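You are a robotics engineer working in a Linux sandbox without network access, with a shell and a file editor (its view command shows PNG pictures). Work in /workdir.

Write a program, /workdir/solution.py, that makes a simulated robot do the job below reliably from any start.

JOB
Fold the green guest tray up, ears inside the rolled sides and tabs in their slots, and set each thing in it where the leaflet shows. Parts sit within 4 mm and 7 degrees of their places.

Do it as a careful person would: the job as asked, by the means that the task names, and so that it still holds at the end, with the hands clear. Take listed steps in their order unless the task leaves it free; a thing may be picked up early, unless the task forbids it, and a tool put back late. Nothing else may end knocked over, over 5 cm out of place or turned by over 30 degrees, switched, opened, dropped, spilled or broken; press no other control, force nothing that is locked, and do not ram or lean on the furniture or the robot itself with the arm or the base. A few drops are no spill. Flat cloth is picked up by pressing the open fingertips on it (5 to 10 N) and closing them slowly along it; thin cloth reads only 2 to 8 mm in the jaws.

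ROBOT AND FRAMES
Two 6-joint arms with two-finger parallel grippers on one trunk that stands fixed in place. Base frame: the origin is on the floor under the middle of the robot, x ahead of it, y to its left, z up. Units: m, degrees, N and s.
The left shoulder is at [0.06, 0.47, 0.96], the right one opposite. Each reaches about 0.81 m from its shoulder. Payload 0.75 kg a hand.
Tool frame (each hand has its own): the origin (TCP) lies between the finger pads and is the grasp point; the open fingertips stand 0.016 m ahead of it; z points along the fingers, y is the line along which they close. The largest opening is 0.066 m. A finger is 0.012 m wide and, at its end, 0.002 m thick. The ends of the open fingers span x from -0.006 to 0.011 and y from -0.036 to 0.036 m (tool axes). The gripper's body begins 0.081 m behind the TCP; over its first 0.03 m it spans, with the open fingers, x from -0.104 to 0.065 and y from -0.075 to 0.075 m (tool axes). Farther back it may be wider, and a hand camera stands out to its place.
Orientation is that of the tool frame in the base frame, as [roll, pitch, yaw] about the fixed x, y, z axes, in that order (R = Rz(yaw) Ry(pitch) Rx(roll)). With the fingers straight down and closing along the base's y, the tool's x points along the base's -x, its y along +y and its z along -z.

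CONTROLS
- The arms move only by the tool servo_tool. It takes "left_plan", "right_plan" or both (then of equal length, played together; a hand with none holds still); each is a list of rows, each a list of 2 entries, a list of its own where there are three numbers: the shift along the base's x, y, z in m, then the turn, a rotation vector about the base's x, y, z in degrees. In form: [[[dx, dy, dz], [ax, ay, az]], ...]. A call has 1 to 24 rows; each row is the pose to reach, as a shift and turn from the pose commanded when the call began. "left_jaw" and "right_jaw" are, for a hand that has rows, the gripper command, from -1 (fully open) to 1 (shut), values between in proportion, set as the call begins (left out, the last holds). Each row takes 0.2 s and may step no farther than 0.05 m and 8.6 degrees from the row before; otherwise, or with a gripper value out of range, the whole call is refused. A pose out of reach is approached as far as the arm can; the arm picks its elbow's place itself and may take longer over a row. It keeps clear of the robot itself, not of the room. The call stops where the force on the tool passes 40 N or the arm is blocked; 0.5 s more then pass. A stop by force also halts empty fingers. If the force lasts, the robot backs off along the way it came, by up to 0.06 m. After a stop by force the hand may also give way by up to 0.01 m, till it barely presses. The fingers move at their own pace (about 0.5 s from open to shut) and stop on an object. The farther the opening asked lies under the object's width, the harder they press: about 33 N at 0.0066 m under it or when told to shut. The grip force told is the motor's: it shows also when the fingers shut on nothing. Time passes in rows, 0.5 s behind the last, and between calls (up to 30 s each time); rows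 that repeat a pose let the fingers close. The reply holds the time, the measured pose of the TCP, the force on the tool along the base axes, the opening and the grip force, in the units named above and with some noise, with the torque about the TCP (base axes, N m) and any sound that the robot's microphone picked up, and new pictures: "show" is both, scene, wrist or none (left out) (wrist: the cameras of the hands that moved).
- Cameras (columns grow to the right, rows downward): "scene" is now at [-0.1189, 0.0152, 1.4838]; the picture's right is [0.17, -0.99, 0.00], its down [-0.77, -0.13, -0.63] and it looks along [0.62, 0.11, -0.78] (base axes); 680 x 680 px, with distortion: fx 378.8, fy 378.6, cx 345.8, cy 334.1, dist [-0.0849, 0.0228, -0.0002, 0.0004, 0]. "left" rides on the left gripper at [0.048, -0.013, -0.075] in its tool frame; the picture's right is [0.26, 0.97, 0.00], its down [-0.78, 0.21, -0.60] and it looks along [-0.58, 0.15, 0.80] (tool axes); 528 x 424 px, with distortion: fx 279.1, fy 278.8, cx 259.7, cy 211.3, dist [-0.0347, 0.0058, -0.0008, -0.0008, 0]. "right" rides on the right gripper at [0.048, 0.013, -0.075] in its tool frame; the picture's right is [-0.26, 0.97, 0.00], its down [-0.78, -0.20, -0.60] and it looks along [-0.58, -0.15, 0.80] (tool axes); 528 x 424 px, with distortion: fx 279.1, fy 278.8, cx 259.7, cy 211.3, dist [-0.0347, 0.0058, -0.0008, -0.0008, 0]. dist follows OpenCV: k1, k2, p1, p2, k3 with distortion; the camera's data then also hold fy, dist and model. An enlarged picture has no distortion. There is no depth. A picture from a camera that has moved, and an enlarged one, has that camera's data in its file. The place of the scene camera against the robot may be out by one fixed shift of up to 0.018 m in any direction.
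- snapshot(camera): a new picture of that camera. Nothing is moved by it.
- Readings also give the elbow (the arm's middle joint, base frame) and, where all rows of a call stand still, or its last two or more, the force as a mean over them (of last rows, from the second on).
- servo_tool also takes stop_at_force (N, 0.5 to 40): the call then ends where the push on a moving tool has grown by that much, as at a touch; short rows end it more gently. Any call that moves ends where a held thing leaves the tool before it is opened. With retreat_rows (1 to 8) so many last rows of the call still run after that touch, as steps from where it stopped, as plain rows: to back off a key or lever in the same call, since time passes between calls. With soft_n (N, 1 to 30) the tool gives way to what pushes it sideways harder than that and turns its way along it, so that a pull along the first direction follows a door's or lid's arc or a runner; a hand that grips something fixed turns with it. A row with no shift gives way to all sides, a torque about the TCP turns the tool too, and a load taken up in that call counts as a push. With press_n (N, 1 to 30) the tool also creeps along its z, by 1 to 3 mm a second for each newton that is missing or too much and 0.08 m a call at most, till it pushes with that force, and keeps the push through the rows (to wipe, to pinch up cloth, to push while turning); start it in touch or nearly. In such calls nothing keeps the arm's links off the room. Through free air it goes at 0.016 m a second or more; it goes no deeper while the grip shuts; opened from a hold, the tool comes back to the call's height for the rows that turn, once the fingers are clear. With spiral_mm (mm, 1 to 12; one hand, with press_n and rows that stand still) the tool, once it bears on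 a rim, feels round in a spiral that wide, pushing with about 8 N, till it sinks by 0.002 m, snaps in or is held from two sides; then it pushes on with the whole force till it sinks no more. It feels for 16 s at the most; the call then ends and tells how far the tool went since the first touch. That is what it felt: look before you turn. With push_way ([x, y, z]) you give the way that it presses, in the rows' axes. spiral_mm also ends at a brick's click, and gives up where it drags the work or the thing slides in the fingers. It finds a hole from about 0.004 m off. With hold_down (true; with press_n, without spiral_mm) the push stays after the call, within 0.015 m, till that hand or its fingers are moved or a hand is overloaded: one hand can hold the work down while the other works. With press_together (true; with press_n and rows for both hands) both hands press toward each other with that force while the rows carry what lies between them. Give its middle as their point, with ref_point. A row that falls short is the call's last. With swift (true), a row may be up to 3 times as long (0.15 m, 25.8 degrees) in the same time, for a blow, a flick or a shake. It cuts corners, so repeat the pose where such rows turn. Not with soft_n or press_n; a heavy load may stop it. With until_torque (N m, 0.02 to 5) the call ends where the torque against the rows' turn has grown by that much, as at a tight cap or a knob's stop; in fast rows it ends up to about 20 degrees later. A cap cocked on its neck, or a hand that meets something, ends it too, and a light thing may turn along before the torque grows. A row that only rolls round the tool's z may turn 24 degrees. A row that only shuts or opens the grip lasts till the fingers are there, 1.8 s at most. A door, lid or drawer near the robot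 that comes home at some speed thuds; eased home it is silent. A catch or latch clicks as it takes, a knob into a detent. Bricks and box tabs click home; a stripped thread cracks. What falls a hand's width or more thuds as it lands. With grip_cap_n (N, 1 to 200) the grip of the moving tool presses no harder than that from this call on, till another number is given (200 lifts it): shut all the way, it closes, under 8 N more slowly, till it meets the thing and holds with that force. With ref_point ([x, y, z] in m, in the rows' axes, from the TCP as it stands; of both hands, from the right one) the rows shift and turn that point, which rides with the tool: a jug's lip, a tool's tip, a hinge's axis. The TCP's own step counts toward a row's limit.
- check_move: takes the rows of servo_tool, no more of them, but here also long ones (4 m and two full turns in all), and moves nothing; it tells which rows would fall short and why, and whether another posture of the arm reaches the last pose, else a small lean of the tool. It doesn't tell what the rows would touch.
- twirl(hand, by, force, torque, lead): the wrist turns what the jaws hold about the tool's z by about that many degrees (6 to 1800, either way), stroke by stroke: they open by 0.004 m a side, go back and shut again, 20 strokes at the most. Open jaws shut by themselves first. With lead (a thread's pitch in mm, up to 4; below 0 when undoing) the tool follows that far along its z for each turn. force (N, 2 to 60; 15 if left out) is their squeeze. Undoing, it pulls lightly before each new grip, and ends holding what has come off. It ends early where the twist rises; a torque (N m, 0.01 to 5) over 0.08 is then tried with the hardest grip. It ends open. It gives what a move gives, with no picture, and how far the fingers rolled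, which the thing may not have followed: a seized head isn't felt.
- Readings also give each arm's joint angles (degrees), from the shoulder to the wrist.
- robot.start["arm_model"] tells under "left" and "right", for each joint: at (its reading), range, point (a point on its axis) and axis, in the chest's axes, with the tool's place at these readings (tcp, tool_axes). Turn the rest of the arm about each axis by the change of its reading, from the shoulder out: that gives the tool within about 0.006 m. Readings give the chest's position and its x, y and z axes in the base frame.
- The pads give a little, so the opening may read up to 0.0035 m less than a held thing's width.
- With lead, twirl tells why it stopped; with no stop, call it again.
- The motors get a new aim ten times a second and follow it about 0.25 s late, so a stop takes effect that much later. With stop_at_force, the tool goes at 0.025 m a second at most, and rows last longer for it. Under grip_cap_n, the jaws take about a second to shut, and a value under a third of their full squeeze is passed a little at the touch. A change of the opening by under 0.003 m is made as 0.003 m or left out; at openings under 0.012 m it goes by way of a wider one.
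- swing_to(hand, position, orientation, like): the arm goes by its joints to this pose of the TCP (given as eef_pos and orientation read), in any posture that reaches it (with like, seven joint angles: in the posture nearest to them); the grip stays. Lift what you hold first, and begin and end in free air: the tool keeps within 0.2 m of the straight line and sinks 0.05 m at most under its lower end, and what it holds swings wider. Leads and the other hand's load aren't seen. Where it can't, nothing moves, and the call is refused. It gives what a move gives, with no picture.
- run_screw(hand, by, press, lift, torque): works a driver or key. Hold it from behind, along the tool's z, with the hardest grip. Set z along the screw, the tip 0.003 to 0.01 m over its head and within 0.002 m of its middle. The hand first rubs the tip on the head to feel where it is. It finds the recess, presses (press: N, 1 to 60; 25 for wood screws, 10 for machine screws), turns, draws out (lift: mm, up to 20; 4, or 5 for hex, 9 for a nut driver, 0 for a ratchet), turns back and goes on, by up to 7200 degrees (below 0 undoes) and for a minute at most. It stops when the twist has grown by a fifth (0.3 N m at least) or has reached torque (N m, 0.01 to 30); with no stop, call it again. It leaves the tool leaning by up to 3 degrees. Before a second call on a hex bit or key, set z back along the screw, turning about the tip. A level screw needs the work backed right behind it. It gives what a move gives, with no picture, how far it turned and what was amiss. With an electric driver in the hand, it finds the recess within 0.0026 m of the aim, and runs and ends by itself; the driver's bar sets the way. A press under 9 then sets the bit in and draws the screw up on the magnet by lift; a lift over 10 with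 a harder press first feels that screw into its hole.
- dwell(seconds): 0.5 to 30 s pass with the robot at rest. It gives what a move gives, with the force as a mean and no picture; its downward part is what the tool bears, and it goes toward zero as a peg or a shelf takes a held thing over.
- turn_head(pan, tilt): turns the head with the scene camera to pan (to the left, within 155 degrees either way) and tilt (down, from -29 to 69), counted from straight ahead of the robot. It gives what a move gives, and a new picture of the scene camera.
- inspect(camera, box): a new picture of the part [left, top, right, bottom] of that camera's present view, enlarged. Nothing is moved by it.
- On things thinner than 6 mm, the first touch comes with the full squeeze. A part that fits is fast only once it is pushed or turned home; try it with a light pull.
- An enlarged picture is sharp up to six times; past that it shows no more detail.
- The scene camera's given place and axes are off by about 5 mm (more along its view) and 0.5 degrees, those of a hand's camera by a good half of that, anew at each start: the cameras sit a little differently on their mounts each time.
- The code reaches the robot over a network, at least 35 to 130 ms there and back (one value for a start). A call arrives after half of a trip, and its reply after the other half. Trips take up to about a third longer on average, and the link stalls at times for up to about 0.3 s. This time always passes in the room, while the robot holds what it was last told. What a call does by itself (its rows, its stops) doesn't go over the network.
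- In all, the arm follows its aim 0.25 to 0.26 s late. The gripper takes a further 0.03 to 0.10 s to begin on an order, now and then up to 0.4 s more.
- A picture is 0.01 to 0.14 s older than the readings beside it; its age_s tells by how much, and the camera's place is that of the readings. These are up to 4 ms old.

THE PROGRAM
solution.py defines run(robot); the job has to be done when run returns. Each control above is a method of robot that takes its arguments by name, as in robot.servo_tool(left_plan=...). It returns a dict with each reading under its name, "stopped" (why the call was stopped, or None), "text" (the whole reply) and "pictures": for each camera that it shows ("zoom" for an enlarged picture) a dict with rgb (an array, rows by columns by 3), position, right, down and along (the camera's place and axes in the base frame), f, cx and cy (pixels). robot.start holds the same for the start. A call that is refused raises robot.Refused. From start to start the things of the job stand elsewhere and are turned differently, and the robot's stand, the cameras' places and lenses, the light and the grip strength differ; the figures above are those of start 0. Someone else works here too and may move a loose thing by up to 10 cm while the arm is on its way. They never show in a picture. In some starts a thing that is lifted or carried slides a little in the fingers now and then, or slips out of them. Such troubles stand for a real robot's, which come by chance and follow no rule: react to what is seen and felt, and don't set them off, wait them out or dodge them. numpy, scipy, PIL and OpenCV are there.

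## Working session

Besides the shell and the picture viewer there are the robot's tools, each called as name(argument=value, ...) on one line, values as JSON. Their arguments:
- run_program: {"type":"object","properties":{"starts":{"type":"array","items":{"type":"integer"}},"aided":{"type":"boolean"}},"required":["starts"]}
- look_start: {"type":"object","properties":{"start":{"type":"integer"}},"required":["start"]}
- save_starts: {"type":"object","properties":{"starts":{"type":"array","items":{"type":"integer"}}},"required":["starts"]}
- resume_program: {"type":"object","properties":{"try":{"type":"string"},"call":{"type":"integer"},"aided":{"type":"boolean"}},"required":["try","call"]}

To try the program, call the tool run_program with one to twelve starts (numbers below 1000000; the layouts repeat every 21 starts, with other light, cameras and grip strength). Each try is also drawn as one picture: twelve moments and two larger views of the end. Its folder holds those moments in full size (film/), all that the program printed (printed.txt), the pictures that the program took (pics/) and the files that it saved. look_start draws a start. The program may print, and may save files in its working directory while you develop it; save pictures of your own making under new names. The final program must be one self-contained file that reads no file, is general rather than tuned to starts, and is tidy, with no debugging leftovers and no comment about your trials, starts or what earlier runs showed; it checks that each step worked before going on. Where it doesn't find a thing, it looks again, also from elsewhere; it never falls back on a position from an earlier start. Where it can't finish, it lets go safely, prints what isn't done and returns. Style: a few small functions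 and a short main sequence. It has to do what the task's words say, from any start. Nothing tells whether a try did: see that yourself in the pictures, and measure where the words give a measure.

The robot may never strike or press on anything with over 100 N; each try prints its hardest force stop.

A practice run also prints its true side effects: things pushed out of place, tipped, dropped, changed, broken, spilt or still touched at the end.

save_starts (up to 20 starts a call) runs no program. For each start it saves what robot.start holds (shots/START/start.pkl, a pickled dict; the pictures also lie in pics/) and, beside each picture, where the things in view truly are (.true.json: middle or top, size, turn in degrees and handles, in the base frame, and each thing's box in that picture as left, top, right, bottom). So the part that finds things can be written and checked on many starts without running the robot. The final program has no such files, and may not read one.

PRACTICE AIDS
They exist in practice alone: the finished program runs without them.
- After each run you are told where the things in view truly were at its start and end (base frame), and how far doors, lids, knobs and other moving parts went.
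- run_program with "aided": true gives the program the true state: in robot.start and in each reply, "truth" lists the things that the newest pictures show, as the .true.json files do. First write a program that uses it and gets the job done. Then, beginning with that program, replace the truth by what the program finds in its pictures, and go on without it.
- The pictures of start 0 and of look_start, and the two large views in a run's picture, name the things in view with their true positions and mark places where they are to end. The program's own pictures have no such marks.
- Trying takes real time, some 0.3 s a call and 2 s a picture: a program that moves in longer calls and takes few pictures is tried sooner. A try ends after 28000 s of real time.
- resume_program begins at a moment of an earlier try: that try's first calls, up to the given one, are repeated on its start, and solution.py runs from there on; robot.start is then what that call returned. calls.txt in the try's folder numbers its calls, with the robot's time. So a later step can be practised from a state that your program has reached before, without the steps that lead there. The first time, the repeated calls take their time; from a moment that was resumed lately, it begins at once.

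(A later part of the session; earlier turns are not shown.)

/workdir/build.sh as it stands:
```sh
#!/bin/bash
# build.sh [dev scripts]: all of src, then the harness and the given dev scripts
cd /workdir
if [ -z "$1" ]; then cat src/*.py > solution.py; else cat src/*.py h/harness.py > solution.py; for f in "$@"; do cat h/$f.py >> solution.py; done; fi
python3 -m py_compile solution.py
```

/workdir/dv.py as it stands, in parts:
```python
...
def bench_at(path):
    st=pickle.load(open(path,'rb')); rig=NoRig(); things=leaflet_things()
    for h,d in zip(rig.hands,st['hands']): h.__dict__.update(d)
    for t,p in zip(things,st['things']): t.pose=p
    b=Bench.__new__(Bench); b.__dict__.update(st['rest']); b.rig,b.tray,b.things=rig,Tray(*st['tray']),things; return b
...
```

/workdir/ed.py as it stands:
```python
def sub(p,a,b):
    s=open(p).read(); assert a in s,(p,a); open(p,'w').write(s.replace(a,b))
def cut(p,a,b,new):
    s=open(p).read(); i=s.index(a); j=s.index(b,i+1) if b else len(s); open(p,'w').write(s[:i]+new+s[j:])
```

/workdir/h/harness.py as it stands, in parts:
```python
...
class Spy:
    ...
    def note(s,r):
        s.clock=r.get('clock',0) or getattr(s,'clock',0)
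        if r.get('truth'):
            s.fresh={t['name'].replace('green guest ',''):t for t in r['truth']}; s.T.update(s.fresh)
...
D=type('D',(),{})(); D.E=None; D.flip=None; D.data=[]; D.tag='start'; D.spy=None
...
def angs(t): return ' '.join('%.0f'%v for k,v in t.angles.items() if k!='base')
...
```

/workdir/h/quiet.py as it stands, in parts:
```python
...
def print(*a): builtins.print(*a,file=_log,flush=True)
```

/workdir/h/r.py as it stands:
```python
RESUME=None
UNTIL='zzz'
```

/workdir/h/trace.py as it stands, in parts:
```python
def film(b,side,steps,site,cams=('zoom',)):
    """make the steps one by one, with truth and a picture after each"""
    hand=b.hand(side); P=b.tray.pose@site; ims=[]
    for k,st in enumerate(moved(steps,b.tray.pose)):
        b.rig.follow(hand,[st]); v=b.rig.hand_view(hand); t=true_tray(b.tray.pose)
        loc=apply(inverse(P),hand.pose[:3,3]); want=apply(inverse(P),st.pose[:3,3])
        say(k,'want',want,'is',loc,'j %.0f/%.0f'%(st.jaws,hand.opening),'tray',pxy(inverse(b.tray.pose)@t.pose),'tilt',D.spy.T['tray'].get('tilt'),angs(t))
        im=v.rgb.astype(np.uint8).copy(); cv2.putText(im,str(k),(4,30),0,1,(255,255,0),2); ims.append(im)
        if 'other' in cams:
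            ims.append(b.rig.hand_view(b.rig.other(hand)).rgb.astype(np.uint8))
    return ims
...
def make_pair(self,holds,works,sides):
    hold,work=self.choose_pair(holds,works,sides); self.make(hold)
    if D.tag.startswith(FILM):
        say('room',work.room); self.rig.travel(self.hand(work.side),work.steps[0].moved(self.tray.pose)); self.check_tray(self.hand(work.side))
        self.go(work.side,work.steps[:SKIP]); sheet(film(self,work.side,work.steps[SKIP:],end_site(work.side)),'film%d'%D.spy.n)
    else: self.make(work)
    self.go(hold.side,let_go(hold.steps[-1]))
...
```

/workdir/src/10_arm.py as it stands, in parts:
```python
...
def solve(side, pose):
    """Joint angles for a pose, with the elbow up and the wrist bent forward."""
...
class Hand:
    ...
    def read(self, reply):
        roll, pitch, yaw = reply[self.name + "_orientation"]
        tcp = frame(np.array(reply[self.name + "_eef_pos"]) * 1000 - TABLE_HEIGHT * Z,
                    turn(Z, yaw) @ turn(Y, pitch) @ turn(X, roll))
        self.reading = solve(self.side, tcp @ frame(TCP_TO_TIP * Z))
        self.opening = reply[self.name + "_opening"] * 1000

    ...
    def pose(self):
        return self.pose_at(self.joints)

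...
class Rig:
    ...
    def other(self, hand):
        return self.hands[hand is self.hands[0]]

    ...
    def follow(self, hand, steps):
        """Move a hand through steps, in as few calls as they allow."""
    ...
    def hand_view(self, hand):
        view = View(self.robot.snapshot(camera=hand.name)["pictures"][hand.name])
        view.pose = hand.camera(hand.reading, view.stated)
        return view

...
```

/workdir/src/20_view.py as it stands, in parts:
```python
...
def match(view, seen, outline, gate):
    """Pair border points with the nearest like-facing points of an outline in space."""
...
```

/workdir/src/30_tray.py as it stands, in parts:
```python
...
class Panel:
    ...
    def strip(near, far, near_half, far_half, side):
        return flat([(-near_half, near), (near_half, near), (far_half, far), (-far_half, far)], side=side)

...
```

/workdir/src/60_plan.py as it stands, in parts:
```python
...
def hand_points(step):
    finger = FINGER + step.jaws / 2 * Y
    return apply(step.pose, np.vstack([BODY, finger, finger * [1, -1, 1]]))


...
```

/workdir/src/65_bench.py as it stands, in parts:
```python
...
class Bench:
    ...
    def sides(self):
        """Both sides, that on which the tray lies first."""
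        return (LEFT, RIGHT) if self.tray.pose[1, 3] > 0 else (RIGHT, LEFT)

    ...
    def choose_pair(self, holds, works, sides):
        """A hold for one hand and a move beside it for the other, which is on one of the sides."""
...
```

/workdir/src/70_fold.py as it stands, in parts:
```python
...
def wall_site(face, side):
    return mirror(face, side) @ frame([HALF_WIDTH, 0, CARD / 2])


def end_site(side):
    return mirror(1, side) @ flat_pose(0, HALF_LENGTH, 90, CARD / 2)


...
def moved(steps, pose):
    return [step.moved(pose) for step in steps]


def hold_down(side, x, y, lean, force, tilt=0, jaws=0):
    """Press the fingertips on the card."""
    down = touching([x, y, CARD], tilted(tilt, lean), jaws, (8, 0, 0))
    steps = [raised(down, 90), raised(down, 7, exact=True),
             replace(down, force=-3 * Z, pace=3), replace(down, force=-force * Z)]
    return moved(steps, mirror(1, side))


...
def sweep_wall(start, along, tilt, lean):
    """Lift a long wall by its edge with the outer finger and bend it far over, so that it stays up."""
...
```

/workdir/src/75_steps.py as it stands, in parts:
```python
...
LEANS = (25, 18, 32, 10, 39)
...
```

run_program(starts=[3,5,6,8,11,13], aided=true)

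```text
start 3: the program ran to its end; ended at 1113 s after 494 calls; force stops 0; side effects: none; picture: runs/065_start3/film.png
truly, at the start (base frame, m): green guest tray middle [0.468, 0.07, 0.741], turned -94.0 degrees; mouthwash middle [0.406, -0.169, 0.776], turned -83.0 degrees; hand lotion middle [0.38, 0.304, 0.776], turned -148.0 degrees; guest soap middle [0.435, 0.32, 0.751], turned -90.0 degrees; cotton pad box middle [0.636, -0.182, 0.752], turned 111.0 degrees; lip balm tin middle [0.547, 0.316, 0.75], turned -134.0 degrees; green guest tray right front ear middle [0.385, -0.052, 0.741], turned to 0.0 degrees (shut 90.0, open 0.0); green guest tray left front ear middle [0.401, 0.202, 0.741], turned to -0.0 degrees (shut 90.0, open 0.0); green guest tray right inner wall middle [0.457, -0.103, 0.741], turned to -0.0 degrees (shut 90.0, open 0.0); green guest tray right wall top middle [0.459, -0.08, 0.741], turned to -0.0 degrees (shut 90.0, open 0.0); green guest tray right outer wall middle [0.46, -0.057, 0.741], turned to 0.0 degrees (shut 90.0, open 0.0); green guest tray left outer wall middle [0.477, 0.197, 0.741], turned to 0.0 degrees (shut 90.0, open 0.0); green guest tray left wall top middle [0.478, 0.22, 0.741], turned to -0.0 degrees (shut 90.0, open 0.0); green guest tray left inner wall middle [0.48, 0.243, 0.741], turned to -0.0 degrees (shut 90.0, open 0.0); green guest tray front wall middle [0.392, 0.075, 0.741], turned to -0.0 degrees (shut 90.0, open 0.0); green guest tray left back ear middle [0.552, 0.192, 0.741], turned to 0.0 degrees (shut 90.0, open 0.0)
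truly, at the end (base frame, m): green guest tray middle [0.419, 0.002, 0.741], turned -88.0 degrees; mouthwash middle [0.443, 0.057, 0.778], turned -118.0 degrees; hand lotion middle [0.448, 0.004, 0.778], turned 152.0 degrees; guest soap middle [0.393, 0.043, 0.753], turned -88.0 degrees; cotton pad box middle [0.394, -0.04, 0.754], turned 92.0 degrees; lip balm tin middle [0.448, -0.05, 0.752], turned 152.0 degrees; small flush button middle [0.422, 0.492, 0.761], turned -90.0 degrees; small trim ring middle [0.422, 0.419, 0.754], turned -90.0 degrees; large flush button middle [0.422, 0.565, 0.761], turned -90.0 degrees; cover plate middle [0.546, 0.481, 0.767], turned -90.0 degrees; back plate middle [0.522, 0.715, 0.769], turned -90.0 degrees; green guest tray left wall top middle [0.415, 0.106, 0.783], turned to 88.3 degrees (shut 90.0, open 0.0); flush plate board middle [0.552, 0.705, 0.749], turned -90.0 degrees; green guest tray right wall top middle [0.424, -0.101, 0.783], turned to 88.6 degrees (shut 90.0, open 0.0); green guest tray left front ear middle [0.383, 0.104, 0.761], turned to 89.5 degrees (shut 90.0, open 0.0); green guest tray right front ear middle [0.392, -0.103, 0.761], turned to 89.5 degrees (shut 90.0, open 0.0)
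truly, parts that move: green guest tray right front ear turns from 90 (shut) to 0 (open) degrees: 0 at the start, -25.9 to 165.1 on the way, 89.5 at the end; green guest tray left front ear turns from 90 (shut) to 0 (open) degrees: -0 at the start, -25.9 to 159.8 on the way, 89.5 at the end; green guest tray right inner wall turns from 90 (shut) to 0 (open) degrees: -0 at the start, -0 to 107.2 on the way, 91.8 at the end; green guest tray right wall top turns from 90 (shut) to 0 (open) degrees: -0 at the start, -0 to 102.1 on the way, 88.6 at the end; green guest tray right outer wall turns from 90 (shut) to 0 (open) degrees: 0 at the start, 0 to 89.7 on the way, 89.4 at the end; green guest tray left outer wall turns from 90 (shut) to 0 (open) degrees: 0 at the start, 0 to 89.6 on the way, 89.4 at the end; green guest tray left wall top turns from 90 (shut) to 0 (open) degrees: -0 at the start, -0 to 101.3 on the way, 88.3 at the end; green guest tray left inner wall turns from 90 (shut) to 0 (open) degrees: -0 at the start, -0 to 104.7 on the way, 91.6 at the end

start 5: the program ran to its end; ended at 1108 s after 493 calls; force stops 0; side effects: none; picture: runs/065_start5/film.png
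truly, at the start (base frame, m): green guest tray middle [0.437, -0.02, 0.741], turned -96.0 degrees; mouthwash middle [0.483, -0.284, 0.776], turned -2.0 degrees; hand lotion middle [0.592, 0.191, 0.776], turned -15.0 degrees; guest soap middle [0.354, 0.185, 0.751], turned 102.0 degrees; cotton pad box middle [0.395, -0.269, 0.752], turned -104.0 degrees; lip balm tin middle [0.437, 0.229, 0.75], turned -98.0 degrees; green guest tray right front ear middle [0.349, -0.139, 0.741], turned to 0.0 degrees (shut 90.0, open 0.0); green guest tray left front ear middle [0.375, 0.114, 0.741], turned to -0.0 degrees (shut 90.0, open 0.0); green guest tray right wall top middle [0.422, -0.169, 0.741], turned to -0.0 degrees (shut 90.0, open 0.0); green guest tray right outer wall middle [0.424, -0.146, 0.741], turned to 0.0 degrees (shut 90.0, open 0.0); green guest tray right inner wall middle [0.42, -0.192, 0.741], turned to -0.0 degrees (shut 90.0, open 0.0); green guest tray front wall middle [0.36, -0.012, 0.741], turned to -0.0 degrees (shut 90.0, open 0.0); green guest tray left outer wall middle [0.45, 0.106, 0.741], turned to 0.0 degrees (shut 90.0, open 0.0); green guest tray left wall top middle [0.452, 0.13, 0.741], turned to -0.0 degrees (shut 90.0, open 0.0); green guest tray left inner wall middle [0.455, 0.152, 0.741], turned to -0.0 degrees (shut 90.0, open 0.0); green guest tray right back ear middle [0.499, -0.154, 0.741], turned to 0.0 degrees (shut 90.0, open 0.0)
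truly, at the end (base frame, m): green guest tray middle [0.391, -0.027, 0.741], turned -91.0 degrees; mouthwash middle [0.421, 0.027, 0.778], turned 29.0 degrees; hand lotion middle [0.419, -0.028, 0.778], turned -45.0 degrees; guest soap middle [0.367, 0.014, 0.753], turned 89.0 degrees; cotton pad box middle [0.365, -0.068, 0.754], turned 89.0 degrees; lip balm tin middle [0.417, -0.083, 0.752], turned 149.0 degrees; large flush button middle [0.372, 0.465, 0.761], turned -90.0 degrees; small flush button middle [0.372, 0.392, 0.761], turned -90.0 degrees; small trim ring middle [0.372, 0.319, 0.754], turned -90.0 degrees; cover plate middle [0.496, 0.381, 0.767], turned -90.0 degrees; back plate middle [0.472, 0.615, 0.769], turned -90.0 degrees; flush plate board middle [0.502, 0.605, 0.749], turned -90.0 degrees; flush plate leaflet middle [0.634, 0.545, 0.897], turned -90.0 degrees; green guest tray right wall top middle [0.39, -0.131, 0.783], turned to 90.0 degrees (shut 90.0, open 0.0); green guest tray right front ear middle [0.358, -0.13, 0.761], turned to 89.5 degrees (shut 90.0, open 0.0); green guest tray right outer wall middle [0.39, -0.133, 0.762], turned to 89.4 degrees (shut 90.0, open 0.0)
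truly, parts that move: green guest tray right front ear turns from 90 (shut) to 0 (open) degrees: 0 at the start, -37.8 to 165.7 on the way, 89.5 at the end; green guest tray left front ear turns from 90 (shut) to 0 (open) degrees: -0 at the start, -37.8 to 161.2 on the way, 89.5 at the end; green guest tray right wall top turns from 90 (shut) to 0 (open) degrees: -0 at the start, -0 to 102.4 on the way, 90 at the end; green guest tray right outer wall turns from 90 (shut) to 0 (open) degrees: 0 at the start, 0 to 89.7 on the way, 89.4 at the end; green guest tray right inner wall turns from 90 (shut) to 0 (open) degrees: -0 at the start, -0 to 107.3 on the way, 90.4 at the end; green guest tray front wall turns from 90 (shut) to 0 (open) degrees: -0 at the start, -0 to 151.6 on the way, 89.8 at the end; green guest tray left outer wall turns from 90 (shut) to 0 (open) degrees: 0 at the start, -0.1 to 89.9 on the way, 89.4 at the end; green guest tray left wall top turns from 90 (shut) to 0 (open) degrees: -0 at the start, -0 to 102.2 on the way, 89 at the end

start 6: the program ran to its end; ended at 1143 s after 536 calls; force stops 0; side effects: none; picture: runs/065_start6/film.png
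truly, at the start (base frame, m): green guest tray middle [0.401, -0.031, 0.741], turned -100.0 degrees; mouthwash middle [0.418, -0.287, 0.776], turned 80.0 degrees; hand lotion middle [0.544, 0.204, 0.776], turned 80.0 degrees; guest soap middle [0.332, 0.22, 0.751], turned -89.0 degrees; cotton pad box middle [0.313, -0.269, 0.752], turned 47.0 degrees; lip balm tin middle [0.272, 0.233, 0.75], turned 176.0 degrees; green guest tray right outer wall middle [0.38, -0.156, 0.741], turned to 0.0 degrees (shut 90.0, open 0.0); green guest tray right wall top middle [0.376, -0.179, 0.741], turned to -0.0 degrees (shut 90.0, open 0.0); green guest tray right inner wall middle [0.372, -0.202, 0.741], turned to -0.0 degrees (shut 90.0, open 0.0); green guest tray right back ear middle [0.454, -0.169, 0.741], turned to 0.0 degrees (shut 90.0, open 0.0); green guest tray left inner wall middle [0.43, 0.14, 0.741], turned to -0.0 degrees (shut 90.0, open 0.0); green guest tray left wall top middle [0.427, 0.117, 0.741], turned to -0.0 degrees (shut 90.0, open 0.0); green guest tray right front ear middle [0.305, -0.144, 0.741], turned to 0.0 degrees (shut 90.0, open 0.0); green guest tray left front ear middle [0.348, 0.107, 0.741], turned to -0.0 degrees (shut 90.0, open 0.0); green guest tray left outer wall middle [0.423, 0.094, 0.741], turned to 0.0 degrees (shut 90.0, open 0.0); guest tray leaflet middle [0.592, -0.045, 0.888], turned -90.0 degrees
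truly, at the end (base frame, m): green guest tray middle [0.368, -0.022, 0.741], turned -88.0 degrees; mouthwash middle [0.395, 0.033, 0.778], turned 137.0 degrees; hand lotion middle [0.398, -0.022, 0.778], turned 137.0 degrees; guest soap middle [0.342, 0.018, 0.753], turned 92.0 degrees; cotton pad box middle [0.345, -0.065, 0.754], turned 93.0 degrees; lip balm tin middle [0.397, -0.076, 0.752], turned -73.0 degrees; large flush button middle [0.322, 0.465, 0.761], turned -90.0 degrees; small flush button middle [0.322, 0.392, 0.761], turned -90.0 degrees; cover plate middle [0.446, 0.381, 0.767], turned -90.0 degrees; small trim ring middle [0.322, 0.319, 0.754], turned -90.0 degrees; back plate middle [0.422, 0.615, 0.769], turned -90.0 degrees; flush plate leaflet middle [0.584, 0.545, 0.897], turned -90.0 degrees; flush plate board middle [0.452, 0.605, 0.749], turned -90.0 degrees; green guest tray right wall top middle [0.37, -0.126, 0.783], turned to 89.9 degrees (shut 90.0, open 0.0); green guest tray right front ear middle [0.338, -0.126, 0.761], turned to 89.5 degrees (shut 90.0, open 0.0); green guest tray right outer wall middle [0.37, -0.128, 0.762], turned to 89.4 degrees (shut 90.0, open 0.0)
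truly, parts that move: green guest tray right outer wall turns from 90 (shut) to 0 (open) degrees: 0 at the start, 0 to 90.6 on the way, 89.4 at the end; green guest tray right wall top turns from 90 (shut) to 0 (open) degrees: -0 at the start, -0 to 104.5 on the way, 89.9 at the end; green guest tray right inner wall turns from 90 (shut) to 0 (open) degrees: -0 at the start, -0 to 104.1 on the way, 90.5 at the end; green guest tray right back ear turns from 90 (shut) to 0 (open) degrees: 0 at the start, -27.7 to 159 on the way, 89.5 at the end; green guest tray left inner wall turns from 90 (shut) to 0 (open) degrees: -0 at the start, -0 to 104.6 on the way, 91.2 at the end; green guest tray left wall top turns from 90 (shut) to 0 (open) degrees: -0 at the start, -0 to 102.1 on the way, 88.7 at the end; green guest tray right front ear turns from 90 (shut) to 0 (open) degrees: 0 at the start, -40.4 to 163.2 on the way, 89.5 at the end; green guest tray left front ear turns from 90 (shut) to 0 (open) degrees: -0 at the start, -40.4 to 164.1 on the way, 89.5 at the end

start 8: the program ran to its end; ended at 1027 s after 460 calls; force stops 0; side effects: none; picture: runs/065_start8/film.png
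truly, at the start (base frame, m): green guest tray middle [0.411, -0.006, 0.741], turned -105.0 degrees; mouthwash middle [0.481, -0.293, 0.776], turned -102.0 degrees; hand lotion middle [0.625, 0.231, 0.776], turned -54.0 degrees; guest soap middle [0.387, 0.229, 0.751], turned -102.0 degrees; cotton pad box middle [0.369, -0.282, 0.752], turned 68.0 degrees; lip balm tin middle [0.47, 0.21, 0.75], turned -83.0 degrees; green guest tray right inner wall middle [0.367, -0.173, 0.741], turned to -0.0 degrees (shut 90.0, open 0.0); green guest tray right front ear middle [0.306, -0.11, 0.741], turned to 0.0 degrees (shut 90.0, open 0.0); green guest tray right wall top middle [0.373, -0.151, 0.741], turned to -0.0 degrees (shut 90.0, open 0.0); green guest tray right outer wall middle [0.379, -0.129, 0.741], turned to 0.0 degrees (shut 90.0, open 0.0); green guest tray front wall middle [0.337, 0.014, 0.741], turned to -0.0 degrees (shut 90.0, open 0.0); green guest tray left front ear middle [0.371, 0.136, 0.741], turned to -0.0 degrees (shut 90.0, open 0.0); green guest tray right back ear middle [0.452, -0.149, 0.741], turned to 0.0 degrees (shut 90.0, open 0.0); green guest tray left outer wall middle [0.444, 0.117, 0.741], turned to 0.0 degrees (shut 90.0, open 0.0); green guest tray left wall top middle [0.45, 0.139, 0.741], turned to -0.0 degrees (shut 90.0, open 0.0); green guest tray left inner wall middle [0.456, 0.161, 0.741], turned to -0.0 degrees (shut 90.0, open 0.0)
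truly, at the end (base frame, m): green guest tray middle [0.384, -0.015, 0.741], turned -91.0 degrees; mouthwash middle [0.411, 0.039, 0.778], turned -121.0 degrees; hand lotion middle [0.413, -0.015, 0.778], turned -91.0 degrees; guest soap middle [0.361, 0.027, 0.753], turned 90.0 degrees; cotton pad box middle [0.356, -0.057, 0.754], turned 89.0 degrees; lip balm tin middle [0.409, -0.07, 0.752], turned 150.0 degrees; large flush button middle [0.372, 0.465, 0.761], turned -90.0 degrees; small flush button middle [0.372, 0.392, 0.761], turned -90.0 degrees; small trim ring middle [0.372, 0.319, 0.754], turned -90.0 degrees; cover plate middle [0.496, 0.381, 0.767], turned -90.0 degrees; back plate middle [0.472, 0.615, 0.769], turned -90.0 degrees; flush plate board middle [0.502, 0.605, 0.749], turned -90.0 degrees; flush plate leaflet middle [0.634, 0.545, 0.897], turned -90.0 degrees; green guest tray right wall top middle [0.383, -0.119, 0.783], turned to 89.5 degrees (shut 90.0, open 0.0); green guest tray right outer wall middle [0.383, -0.121, 0.762], turned to 89.4 degrees (shut 90.0, open 0.0); green guest tray right front ear middle [0.351, -0.118, 0.761], turned to 89.5 degrees (shut 90.0, open 0.0)
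truly, parts that move: green guest tray right inner wall turns from 90 (shut) to 0 (open) degrees: -0 at the start, -0 to 102.9 on the way, 91 at the end; green guest tray right front ear turns from 90 (shut) to 0 (open) degrees: 0 at the start, -29.3 to 166.1 on the way, 89.5 at the end; green guest tray right wall top turns from 90 (shut) to 0 (open) degrees: -0 at the start, -0 to 103 on the way, 89.5 at the end; green guest tray right outer wall turns from 90 (shut) to 0 (open) degrees: 0 at the start, 0 to 90.3 on the way, 89.4 at the end; green guest tray front wall turns from 90 (shut) to 0 (open) degrees: -0 at the start, -0 to 149.9 on the way, 90 at the end; green guest tray left front ear turns from 90 (shut) to 0 (open) degrees: -0 at the start, -29.3 to 163.1 on the way, 89.5 at the end; green guest tray right back ear turns from 90 (shut) to 0 (open) degrees: 0 at the start, -42.9 to 168.1 on the way, 89.5 at the end; green guest tray left outer wall turns from 90 (shut) to 0 (open) degrees: 0 at the start, 0 to 89.6 on the way, 89.4 at the end

start 11: the program ran to its end; ended at 1046 s after 460 calls; force stops 2, the hardest at 40 N; side effects: guest pads on the floor; guest leaflet is still touched; picture: runs/065_start11/film.png
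truly, at the start (base frame, m): green guest tray middle [0.39, 0.067, 0.741], turned -80.0 degrees; mouthwash middle [0.413, -0.161, 0.776], turned 72.0 degrees; hand lotion middle [0.563, 0.372, 0.776], turned -59.0 degrees; guest soap middle [0.344, 0.371, 0.751], turned 20.0 degrees; cotton pad box middle [0.311, -0.146, 0.752], turned 128.0 degrees; lip balm tin middle [0.476, 0.365, 0.75], turned -70.0 degrees; green guest tray left inner wall middle [0.361, 0.237, 0.741], turned to -0.0 degrees (shut 90.0, open 0.0); green guest tray left wall top middle [0.365, 0.215, 0.741], turned to -0.0 degrees (shut 90.0, open 0.0); green guest tray left outer wall middle [0.369, 0.192, 0.741], turned to 0.0 degrees (shut 90.0, open 0.0); green guest tray left front ear middle [0.294, 0.179, 0.741], turned to -0.0 degrees (shut 90.0, open 0.0); green guest tray left back ear middle [0.443, 0.205, 0.741], turned to 0.0 degrees (shut 90.0, open 0.0); green guest tray right front ear middle [0.337, -0.072, 0.741], turned to 0.0 degrees (shut 90.0, open 0.0); green guest tray front wall middle [0.314, 0.053, 0.741], turned to -0.0 degrees (shut 90.0, open 0.0); guest tray leaflet middle [0.577, 0.096, 0.888], turned -88.0 degrees; green guest tray right outer wall middle [0.412, -0.059, 0.741], turned to 0.0 degrees (shut 90.0, open 0.0); green guest tray right wall top middle [0.416, -0.082, 0.741], turned to -0.0 degrees (shut 90.0, open 0.0)
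truly, at the end (base frame, m): green guest tray middle [0.308, 0.038, 0.741], turned -70.0 degrees; hand lotion middle [0.437, 0.051, 0.815], turned 146.0 degrees; guest soap middle [0.344, 0.371, 0.751], turned 20.0 degrees; cotton pad box middle [0.577, -0.198, 0.012], turned -7.0 degrees; small trim ring middle [0.322, 0.469, 0.754], turned -90.0 degrees; small flush button middle [0.322, 0.542, 0.761], turned -90.0 degrees; cover plate middle [0.446, 0.531, 0.767], turned -90.0 degrees; large flush button middle [0.322, 0.615, 0.761], turned -90.0 degrees; green guest tray left wall top middle [0.272, 0.135, 0.783], turned to 88.9 degrees (shut 90.0, open 0.0); flush plate leaflet middle [0.584, 0.695, 0.897], turned -90.0 degrees; green guest tray left outer wall middle [0.271, 0.137, 0.762], turned to 89.4 degrees (shut 90.0, open 0.0); green guest tray left inner wall middle [0.273, 0.133, 0.763], turned to 91.0 degrees (shut 90.0, open 0.0); guest tray leaflet middle [0.363, -0.129, 0.813], turned -73.0 degrees; green guest tray left front ear middle [0.242, 0.124, 0.761], turned to 89.5 degrees (shut 90.0, open 0.0); back plate middle [0.422, 0.765, 0.769], turned -90.0 degrees; flush plate board middle [0.452, 0.755, 0.749], turned -90.0 degrees
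truly, parts that move: green guest tray left inner wall turns from 90 (shut) to 0 (open) degrees: -0 at the start, -0 to 107.9 on the way, 91 at the end; green guest tray left wall top turns from 90 (shut) to 0 (open) degrees: -0 at the start, -0 to 102.3 on the way, 88.9 at the end; green guest tray left outer wall turns from 90 (shut) to 0 (open) degrees: 0 at the start, 0 to 89.7 on the way, 89.4 at the end; green guest tray left front ear turns from 90 (shut) to 0 (open) degrees: -0 at the start, -27.7 to 164.7 on the way, 89.5 at the end; green guest tray left back ear turns from 90 (shut) to 0 (open) degrees: 0 at the start, -56.4 to 171.3 on the way, 89.5 at the end; green guest tray right front ear turns from 90 (shut) to 0 (open) degrees: 0 at the start, -27.7 to 163.9 on the way, 89.5 at the end; green guest tray front wall turns from 90 (shut) to 0 (open) degrees: -0 at the start, -0 to 149.2 on the way, 89.6 at the end; green guest tray right outer wall turns from 90 (shut) to 0 (open) degrees: 0 at the start, 0 to 89.7 on the way, 89.4 at the end

start 13: the program ran to its end; ended at 1086 s after 459 calls; force stops 0; side effects: none; picture: runs/065_start13/film.png
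truly, at the start (base frame, m): green guest tray middle [0.446, 0.026, 0.741], turned 92.0 degrees; mouthwash middle [0.43, -0.191, 0.776], turned -98.0 degrees; hand lotion middle [0.634, 0.318, 0.776], turned -48.0 degrees; guest soap middle [0.378, 0.306, 0.751], turned -73.0 degrees; cotton pad box middle [0.346, -0.195, 0.752], turned -174.0 degrees; lip balm tin middle [0.456, 0.304, 0.75], turned -111.0 degrees; green guest tray left back ear middle [0.374, -0.104, 0.741], turned to 0.0 degrees (shut 90.0, open 0.0); green guest tray right back ear middle [0.366, 0.151, 0.741], turned to 0.0 degrees (shut 90.0, open 0.0); green guest tray left outer wall middle [0.45, -0.101, 0.741], turned to 0.0 degrees (shut 90.0, open 0.0); green guest tray right inner wall middle [0.44, 0.199, 0.741], turned to -0.0 degrees (shut 90.0, open 0.0); green guest tray left wall top middle [0.451, -0.124, 0.741], turned to -0.0 degrees (shut 90.0, open 0.0); green guest tray right wall top middle [0.441, 0.176, 0.741], turned to -0.0 degrees (shut 90.0, open 0.0); green guest tray back wall middle [0.369, 0.023, 0.741], turned to -0.0 degrees (shut 90.0, open 0.0); green guest tray left inner wall middle [0.451, -0.147, 0.741], turned to -0.0 degrees (shut 90.0, open 0.0); green guest tray right outer wall middle [0.442, 0.153, 0.741], turned to 0.0 degrees (shut 90.0, open 0.0); green guest tray right front ear middle [0.517, 0.156, 0.741], turned to 0.0 degrees (shut 90.0, open 0.0)
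truly, at the end (base frame, m): green guest tray middle [0.381, 0.047, 0.741], turned 88.0 degrees; hand lotion middle [0.592, 0.042, 0.792], turned -45.0 degrees; guest soap middle [0.378, 0.306, 0.751], turned -73.0 degrees; cotton pad box middle [0.346, -0.195, 0.752], turned -174.0 degrees; small flush button middle [0.372, 0.492, 0.761], turned -90.0 degrees; small trim ring middle [0.372, 0.419, 0.754], turned -90.0 degrees; large flush button middle [0.372, 0.565, 0.761], turned -90.0 degrees; cover plate middle [0.496, 0.481, 0.767], turned -90.0 degrees; green guest tray right wall top middle [0.385, 0.151, 0.783], turned to 94.4 degrees (shut 90.0, open 0.0); green guest tray right back ear middle [0.352, 0.152, 0.761], turned to 89.5 degrees (shut 90.0, open 0.0); green guest tray right outer wall middle [0.385, 0.153, 0.762], turned to 89.4 degrees (shut 90.0, open 0.0); back plate middle [0.472, 0.715, 0.769], turned -90.0 degrees; green guest tray right inner wall middle [0.384, 0.149, 0.762], turned to 85.9 degrees (shut 90.0, open 0.0); flush plate leaflet middle [0.634, 0.645, 0.897], turned -90.0 degrees; flush plate board middle [0.502, 0.705, 0.749], turned -90.0 degrees; green guest tray left wall top middle [0.378, -0.056, 0.783], turned to 92.3 degrees (shut 90.0, open 0.0)
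truly, parts that move: green guest tray left back ear turns from 90 (shut) to 0 (open) degrees: 0 at the start, -7.2 to 163.2 on the way, 89.5 at the end; green guest tray right back ear turns from 90 (shut) to 0 (open) degrees: 0 at the start, -7.2 to 165.2 on the way, 89.5 at the end; green guest tray left outer wall turns from 90 (shut) to 0 (open) degrees: 0 at the start, 0 to 90.7 on the way, 89.4 at the end; green guest tray right inner wall turns from 90 (shut) to 0 (open) degrees: -0 at the start, -0 to 109.4 on the way, 85.9 at the end; green guest tray left wall top turns from 90 (shut) to 0 (open) degrees: -0 at the start, -0 to 102.1 on the way, 92.3 at the end; green guest tray right wall top turns from 90 (shut) to 0 (open) degrees: -0 at the start, -0 to 100.8 on the way, 94.4 at the end; green guest tray back wall turns from 90 (shut) to 0 (open) degrees: -0 at the start, -0 to 140.8 on the way, 89.5 at the end; green guest tray left inner wall turns from 90 (shut) to 0 (open) degrees: -0 at the start, -0 to 103.9 on the way, 87.5 at the end
```

```bash
cd /workdir; for s in 3 5 6 8 11 13; do echo "== $s"; grep -v SOUND runs/065_start$s/log.txt | python3 -c "
import sys,re
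o=''
for l in sys.stdin:
    l=l.strip(); m=re.match(r'(\d+)\|\d+ (.*)',l)
    if not m: o+=l[:200]+'\n' if l else ''; continue
    t=m.group(2).strip()
    if t.startswith('>'): o+='\n'+m.group(1)+' '+t[2:]
    elif t.startswith('tray') and 'carry' in o.split('\n')[-1]: pass
    else: o+=' : '+t[:110].replace('tray ','')
print(o)"; grep -c click runs/065_start$s/log.txt; done > /tmp/o; sed -n '/== 11/,$p' /tmp/o; sed -n '1,/== 11/p' /tmp/o | grep -E "==|carry|SETB|room|edge|wall"
```

```text
== 11
 : (394.3 69.0 10.1) -0 -0 -0 0 0 0 0 -0 -0 0 -0 -0 : edge 255 board 428 place (366.5 60.0 0.0) E (4.4 1.5 0.1) flip False
53 carry mouthwash : mouthwash (29.7 -303.8 62.0) z 0.0 0
71 carry cotton pad box : STOP stopped in row 4 (right hand): the force on the tool passed : SETBACK stopped in row 4 (right hand): the force on the tool passed its limit at 40 N (the readings are from a : cotton pad box (141.1 -197.6 -59.0) z 0.0 0
94 slide : (353.3 57.9 11.1) 0 0 0 0 0 0 0 -0 -0 0 0 -0
106 slide : (341.3 56.9 11.1) 0 0 -0 0 0 0 0 -0 -0 0 0 -0
116 fold_wall -1 : STOP stopped in row 14 (left hand): the force on the tool passed : SETBACK stopped in row 14 (left hand): the force on the tool passed its limit at 40 N (the readings are from a : (352.3 62.9 16.1) 3 0 0 0 0 0 0 -0 -0 0 -0 -0
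136 slide : (338.3 55.9 17.1) 4 0 -0 0 0 0 0 -0 -0 0 -0 -0
148 fold_wall -1 : (345.3 59.9 19.1) 88 0 -12 -12 1 0 0 -0 -0 0 -0 -0
172 shift : (367.3 61.0 0.1) 88 0 -12 -12 1 0 0 -0 -0 0 -0 -0
186 crease_back_wall : (368.3 61.0 0.1) 88 23 -12 -12 0 0 1 -0 -0 1 -0 -0
210 fold_wall 1 : (367.3 61.0 0.1) 88 92 -12 -12 -27 -27 0 -0 -0 0 -0 -0
228 fold_ear -1 1 : (369.3 60.0 -0.9) 88 92 84 -12 -27 -27 0 -0 -0 0 -0 -0
248 fold_ear 1 1 : room -4 1 : (370.3 63.0 -0.9) 88 89 84 -12 88 -27 0 -0 -0 1 0 -0
272 fold_ear -1 -1 : (366.3 61.0 -1.9) 89 89 84 83 88 -27 1 0 0 0 0 -0
299 fold_ear 1 -1 : room -1 -1 : (364.3 63.0 -2.9) 88 89 84 83 88 87 1 0 0 0 0 -0
319 crease_end 1 : (365.3 61.0 -3.9) 89 89 84 83 87 87 35 1 0 1 0 -0
333 crease_end -1 : (367.3 60.0 -3.9) 88 88 84 84 87 86 35 1 0 36 1 0
352 roll_end 1 : (372.3 58.0 -4.9) 90 87 90 86 90 86 89 89 91 36 1 0
384 roll_end -1 : (372.3 63.0 -5.9) 90 90 90 90 90 90 89 89 91 89 91 90
414 carry lip balm tin : lip balm tin (2.0 -1.4 -179.0) z 2.0 0
440 carry hand lotion : SETBACK moved : hand lotion (97.7 -31.9 126.0) z 39.0 13
2
== 13
 : (443.8 24.9 1.9) -0 -0 0 0 0 -0 0 -0 -0 0 -0 -0 : edge 298 board 374 place (385.0 40.0 0.0) E (-2.2 -0.4 -0.1) flip True
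55 carry mouthwash : mouthwash (18.0 -285.7 -100.0) z 0.0 0
77 slide : (403.8 32.0 2.9) 0 0 0 0 0 -0 0 -0 -0 0 -0 -0
90 slide : (391.8 34.0 2.9) 0 0 0 0 0 0 0 -0 -0 0 -0 -0
102 slide : (386.9 39.0 2.9) 0 0 0 0 0 0 0 -0 -0 0 -0 -0
113 fold_wall -1 : (393.9 36.0 -1.1) 83 0 -0 -0 0 0 0 -0 -0 0 -0 -0
133 crease_back_wall : (394.9 36.0 -1.1) 83 23 -0 -0 0 0 1 -0 -0 1 -0 -0
162 fold_wall 1 : (394.9 37.0 -1.1) 83 89 -0 -0 -13 -13 0 -0 -0 0 -0 -0
183 fold_ear -1 1 : (395.9 36.0 -2.1) 83 89 84 -0 -13 -13 0 -0 -0 0 -0 -0
203 fold_ear 1 1 : room -1 1 : (390.8 32.0 -1.1) 83 89 84 -0 86 -13 -0 -0 -0 1 0 -0
225 fold_ear -1 -1 : (391.8 31.0 -2.1) 83 89 84 84 85 -13 1 0 0 0 0 -0
245 fold_ear 1 -1 : room -1 -1 : (391.8 31.0 -3.1) 83 88 84 84 85 86 1 0 0 -0 -0 -0
269 crease_end 1 : (392.8 30.0 -3.1) 83 87 84 84 85 86 35 1 1 1 0 -0
281 shift : (386.9 41.0 -0.1) 83 87 84 84 85 86 35 1 1 1 0 -0
295 crease_end -1 : (385.9 41.0 -0.1) 83 86 84 84 85 85 35 1 1 35 1 1
315 roll_end 1 : (384.9 42.0 -1.1) 89 87 90 85 90 85 89 89 92 35 1 1
349 roll_end -1 : (382.9 44.0 -3.1) 89 90 90 90 90 90 89 89 91 89 88 92
382 carry lip balm tin : lip balm tin (-1.2 1.2 165.0) z 2.0 0
405 carry hand lotion : hand lotion (164.8 8.7 -12.0) z 10.0 16
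435 carry hand lotion : SETBACK the hand lotion is not in the hand : hand lotion (183.0 2.4 -43.0) z 16.0 10 : SETBACK there is no spot for the hand lotion : hand lotion (183.0 2.4 -43.0) z 16.0 10 : SETBACK there is no spot for the hand lotion : hand lotion (183.0 2.4 -43.0) z 16.0 10
2
== 3
 : (465.8 67.6 -3.8) -0 -0 -0 0 0 0 0 -0 -0 0 -0 -0 : edge 347 board 374 place (413.3 0.0 0.0) E (-2.0 -4.0 0.2) flip False
61 carry mouthwash : mouthwash (99.8 -305.7 -79.0) z 0.0 0
122 fold_wall -1 : (436.0 -1.5 -1.8) 88 0 -11 -11 0 0 0 -0 -0 0 -0 -0
157 crease_back_wall : (412.0 1.4 1.2) 87 23 -11 -11 0 0 1 -0 -0 1 -0 -0
179 fold_wall 1 : (412.0 0.4 1.2) 87 86 -11 -11 -7 -7 0 -0 -0 0 -0 -0
256 fold_ear 1 -1 : room -1 -1 : (414.0 0.4 4.2) 88 87 83 85 87 85 1 0 0 0 0 -0
385 carry lip balm tin : lip balm tin (1.2 2.0 150.0) z 2.0 0
408 carry hand lotion : hand lotion (1.1 1.0 150.0) z 2.0 0
432 carry mouthwash : mouthwash (-2.1 -0.9 -120.0) z 2.0 0
449 carry cotton pad box : cotton pad box (-0.5 0.9 90.0) z 2.0 0
473 carry guest soap : guest soap (1.4 -0.1 -90.0) z 2.0 0
== 5
 : (444.0 -19.3 -6.0) -0 -0 -0 0 0 0 0 -0 -0 0 -0 -0 : edge 307 board 276 place (385.0 -25.0 0.0) E (7.0 0.6 0.0) flip False
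55 carry guest soap : guest soap (-84.3 184.7 108.0) z 0.0 0
94 fold_wall -1 : (398.0 -20.3 -6.0) 90 0 -18 -18 0 0 0 -0 -0 0 -0 -0
129 crease_back_wall : (391.0 -24.3 0.0) 90 23 -18 -18 0 0 1 -0 -0 1 -0 -0
151 fold_wall 1 : (390.0 -24.3 0.0) 90 90 -18 -18 -16 -16 0 -0 -0 0 -0 -0
227 fold_ear -1 -1 : room 1 -1 : (388.0 -26.3 -1.0) 89 88 84 85 86 -16 0 0 0 1 0 -0
355 carry lip balm tin : lip balm tin (1.0 -0.5 150.0) z 2.0 0
381 carry hand lotion : hand lotion (0.0 -0.5 -44.0) z 2.0 0
407 carry mouthwash : mouthwash (1.1 -0.5 30.0) z 2.0 0
433 carry cotton pad box : cotton pad box (3.7 0.6 90.0) z 2.0 0
452 carry cotton pad box : cotton pad box (0.7 0.6 90.0) z 2.0 0
474 carry guest soap : guest soap (1.3 -1.4 90.0) z 2.0 0
== 6
 : (405.3 -31.6 -9.8) -0 -0 -0 0 0 0 0 -0 -0 0 -0 -0 : edge 255 board 274 place (366.7 -20.0 0.0) E (4.2 -2.0 0.2) flip False
74 fold_wall -1 : (344.2 -15.8 -11.8) 90 0 -18 -18 0 0 0 -0 -0 0 -0 -0
110 crease_back_wall : (370.3 -19.7 0.2) 90 22 -18 -18 0 0 1 -0 -0 1 -0 -0
133 fold_wall 1 : (370.3 -19.7 0.2) 90 88 -18 -18 -12 -12 0 -0 -0 0 -0 -0
154 fold_ear -1 1 : room 1 1 : (371.3 -19.7 1.2) 89 88 85 -18 -12 -12 0 -0 -0 1 -0 -0
201 fold_ear -1 -1 : room 1 -1 : (374.3 -22.7 3.2) 89 88 85 83 87 -12 1 0 0 0 0 -0
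225 fold_ear 1 -1 : room 0 -1 : (375.3 -25.7 2.2) 89 88 85 83 84 82 1 0 0 0 -0 -0
333 carry guest soap : guest soap (49.3 201.6 80.0) z 0.0 0
388 carry lip balm tin : lip balm tin (1.1 0.0 -75.0) z 2.0 0
414 carry hand lotion : hand lotion (2.0 -1.0 135.0) z 2.0 0
438 carry mouthwash : mouthwash (3.0 1.0 -166.0) z 2.0 0
468 carry mouthwash : mouthwash (0.9 -1.0 135.0) z 2.0 0
490 carry cotton pad box : cotton pad box (1.5 -0.2 91.0) z 2.0 0
514 carry guest soap : guest soap (1.4 -1.1 90.0) z 2.0 0
== 8
 : (410.2 -7.7 -15.2) -0 -0 -0 0 0 0 0 -0 -0 0 -0 -0 : edge 299 board 273 place (385.0 -15.0 0.0) E (-0.7 0.0 -0.2) flip False
77 fold_wall -1 : (385.2 -12.6 -15.2) 89 0 -13 -13 0 0 0 -0 -0 0 0 0
115 crease_back_wall : (385.2 -15.6 -0.2) 89 23 -13 -13 0 0 1 -0 -0 1 0 0
136 fold_wall 1 : (386.2 -16.6 -0.2) 89 90 -13 -13 -19 -19 0 -0 -0 0 0 0
206 fold_ear -1 -1 : room 2 -1 : (381.2 -14.6 0.8) 89 89 88 86 86 -19 1 0 0 1 0 0
342 carry lip balm tin : lip balm tin (-0.0 0.4 151.0) z 2.0 0
371 carry hand lotion : hand lotion (1.0 0.5 -90.0) z 2.0 0
397 carry mouthwash : mouthwash (-1.9 -0.5 -120.0) z 2.0 0
424 carry cotton pad box : cotton pad box (-1.3 -0.5 90.0) z 2.0 0
442 carry guest soap : guest soap (2.3 -0.4 91.0) z 2.0 0
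== 11
```

View /workdir/runs/065_start11/film.png

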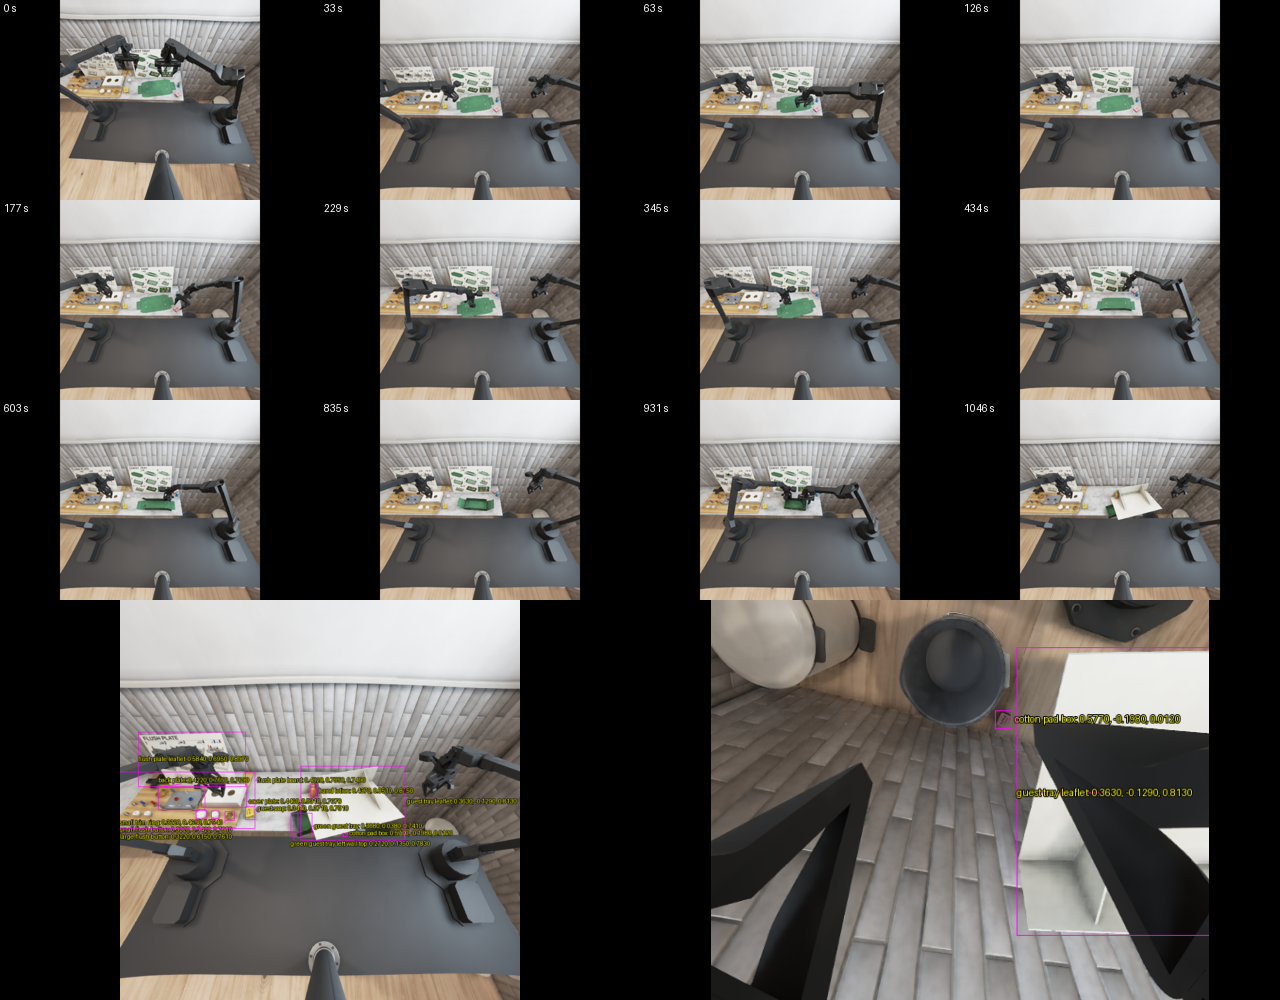

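```bash
cd /workdir && grep -n STOP runs/065_start11/log.txt | cut -c1-80; sed -n '72,92p;117,133p' runs/065_start11/calls.txt | tr '\n' ';'; cat > t35.py <<'EOF'
exec(open('dv.py').read())
b=bench_at('runs/065_start11/ck116.pkl')
print(pxy if 0 else b.tray.pose[:2,3],b.edge)
start=0;face=-1;jaws=48
h,w=b.choose_pair(lambda side: (hold_down(side, face * (4 - jaws / 2), y, lean, 14, jaws=jaws) for y, lean in product((50, 70), (32, 25, 39))),
                    lambda side: (moved(sweep_wall(start, along, tilt, lean), wall_site(face, side))
                                  for tilt, along, lean in product((19, 14, 9), (0, 20, 45), LEANS)), b.sides())
print(h.side,h.room,w.side,w.room)
for st in moved(w.steps,b.tray.pose)[:6]: print(st.pose[:3,3],st.pose[:3,2],solve(w.side,st.pose),hand_points(st)[hand_points(st)[:,0]<180][:,2].min())
for st in moved(h.steps,b.tray.pose)[:6]: print(st.pose[:3,3],st.pose[:3,2],solve(h.side,st.pose))
EOF
python3 t35.py; ls runs/065_start11/pics | sed -n 60,110p | grep png | tr '\n' ' '
```

```text
7:88|204 STOP stopped in row 4 (right hand): the force on the tool passed 
16:130|294 STOP stopped in row 14 (left hand): the force on the tool passed 
72 173.7 s servo_tool;73 173.7 s snapshot;74 176.5 s servo_tool;75 177.5 s servo_tool;76 178.5 s servo_tool;77 179.4 s servo_tool;78 182.4 s servo_tool;79 185.0 s servo_tool;80 190.4 s servo_tool;81 195.8 s servo_tool;82 196.6 s servo_tool;83 196.7 s snapshot;84 199.4 s servo_tool;85 200.4 s servo_tool;86 201.4 s servo_tool;87 202.4 s servo_tool;88 203.6 s servo_tool;89 205.9 s servo_tool;90 211.3 s servo_tool;91 212.9 s servo_tool;92 213.0 s inspect;117 269.7 s servo_tool;118 269.7 s snapshot;119 272.9 s servo_tool;120 274.9 s servo_tool;121 280.4 s servo_tool;122 281.6 s servo_tool;123 281.6 s snapshot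;124 284.4 s servo_tool;125 285.4 s servo_tool;126 287.6 s servo_tool;127 288.5 s servo_tool;128 289.5 s servo_tool;129 290.5 s servo_tool;130 293.8 s servo_tool;131 296.6 s servo_tool;132 298.8 s servo_tool;133 302.8 s servo_tool;[341.28  56.92] 254.54861650062767
1 4.804307357513739 -1 2.7023425791041333
091_zoom.png 093_right.png 105_right.png 116_zoom.png 117_zoom.png 118_zoom.png 120_left.png 129_zoom.png 130_zoom.png 131_zoom.png 133_left.png 140_zoom.png 141_zoom.png 142_zoom.png 145_left.png 150_right.png 165_zoom.png 167_left.png 176_zoom.png 177_zoom.png 178_zoom.png 181_left.png 186_right.png 205_zoom.png 207_left.png 220_zoom.png Traceback (most recent call last):
  File "/workdir/t35.py", line 9, in <module>
    for st in moved(w.steps,b.tray.pose)[:6]: print(st.pose[:3,3],st.pose[:3,2],solve(w.side,st.pose),hand_points(st)[hand_points(st)[:,0]<180][:,2].min())
                                                                                                      ~~~~~~~~~~~~~~~~~~~~~~~~~~~~~~~~~~~~~~~~~~~~~~~~~~^^
    return umr_minimum(a, axis, None, out, keepdims, initial, where)
ValueError: zero-size array to reduction operation minimum which has no identity
```

```bash
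cd /workdir && python3 - <<'EOF'
from ed import *
sub('h/trace.py',"work.steps[SKIP:],end_site(work.side))","work.steps[SKIP:STOP],SITE(work.side))")
sub('h/trace.py',"angs(t))\n        im=","angs(t),np.array(D.spy.last['left_ft_force']),np.array(D.spy.last['right_ft_force']))\n        im=")
sub('h/trace.py',"        b.rig.follow(hand,[st]); v=","        try: b.rig.follow(hand,[st])\n        except Setback: ims.append(b.rig.hand_view(hand).rgb.astype(np.uint8)); ims.append(b.rig.hand_view(b.rig.other(hand)).rgb.astype(np.uint8)); break\n        v=")
sub('h/harness.py',"        if r.get('truth'):","        if 'left_ft_force' in r: s.last=r\n        if r.get('truth'):")
open('h/r.py','w').write("RESUME='/workdir/runs/065_start11/ck116.pkl'\nUNTIL='fold_wall'\nFILM='fold_wall'\nSKIP=1\nSTOP=14\nSITE=lambda side:wall_site(-1,side)\n")
EOF
./build.sh aided r trace
```

```text
(no output)
```

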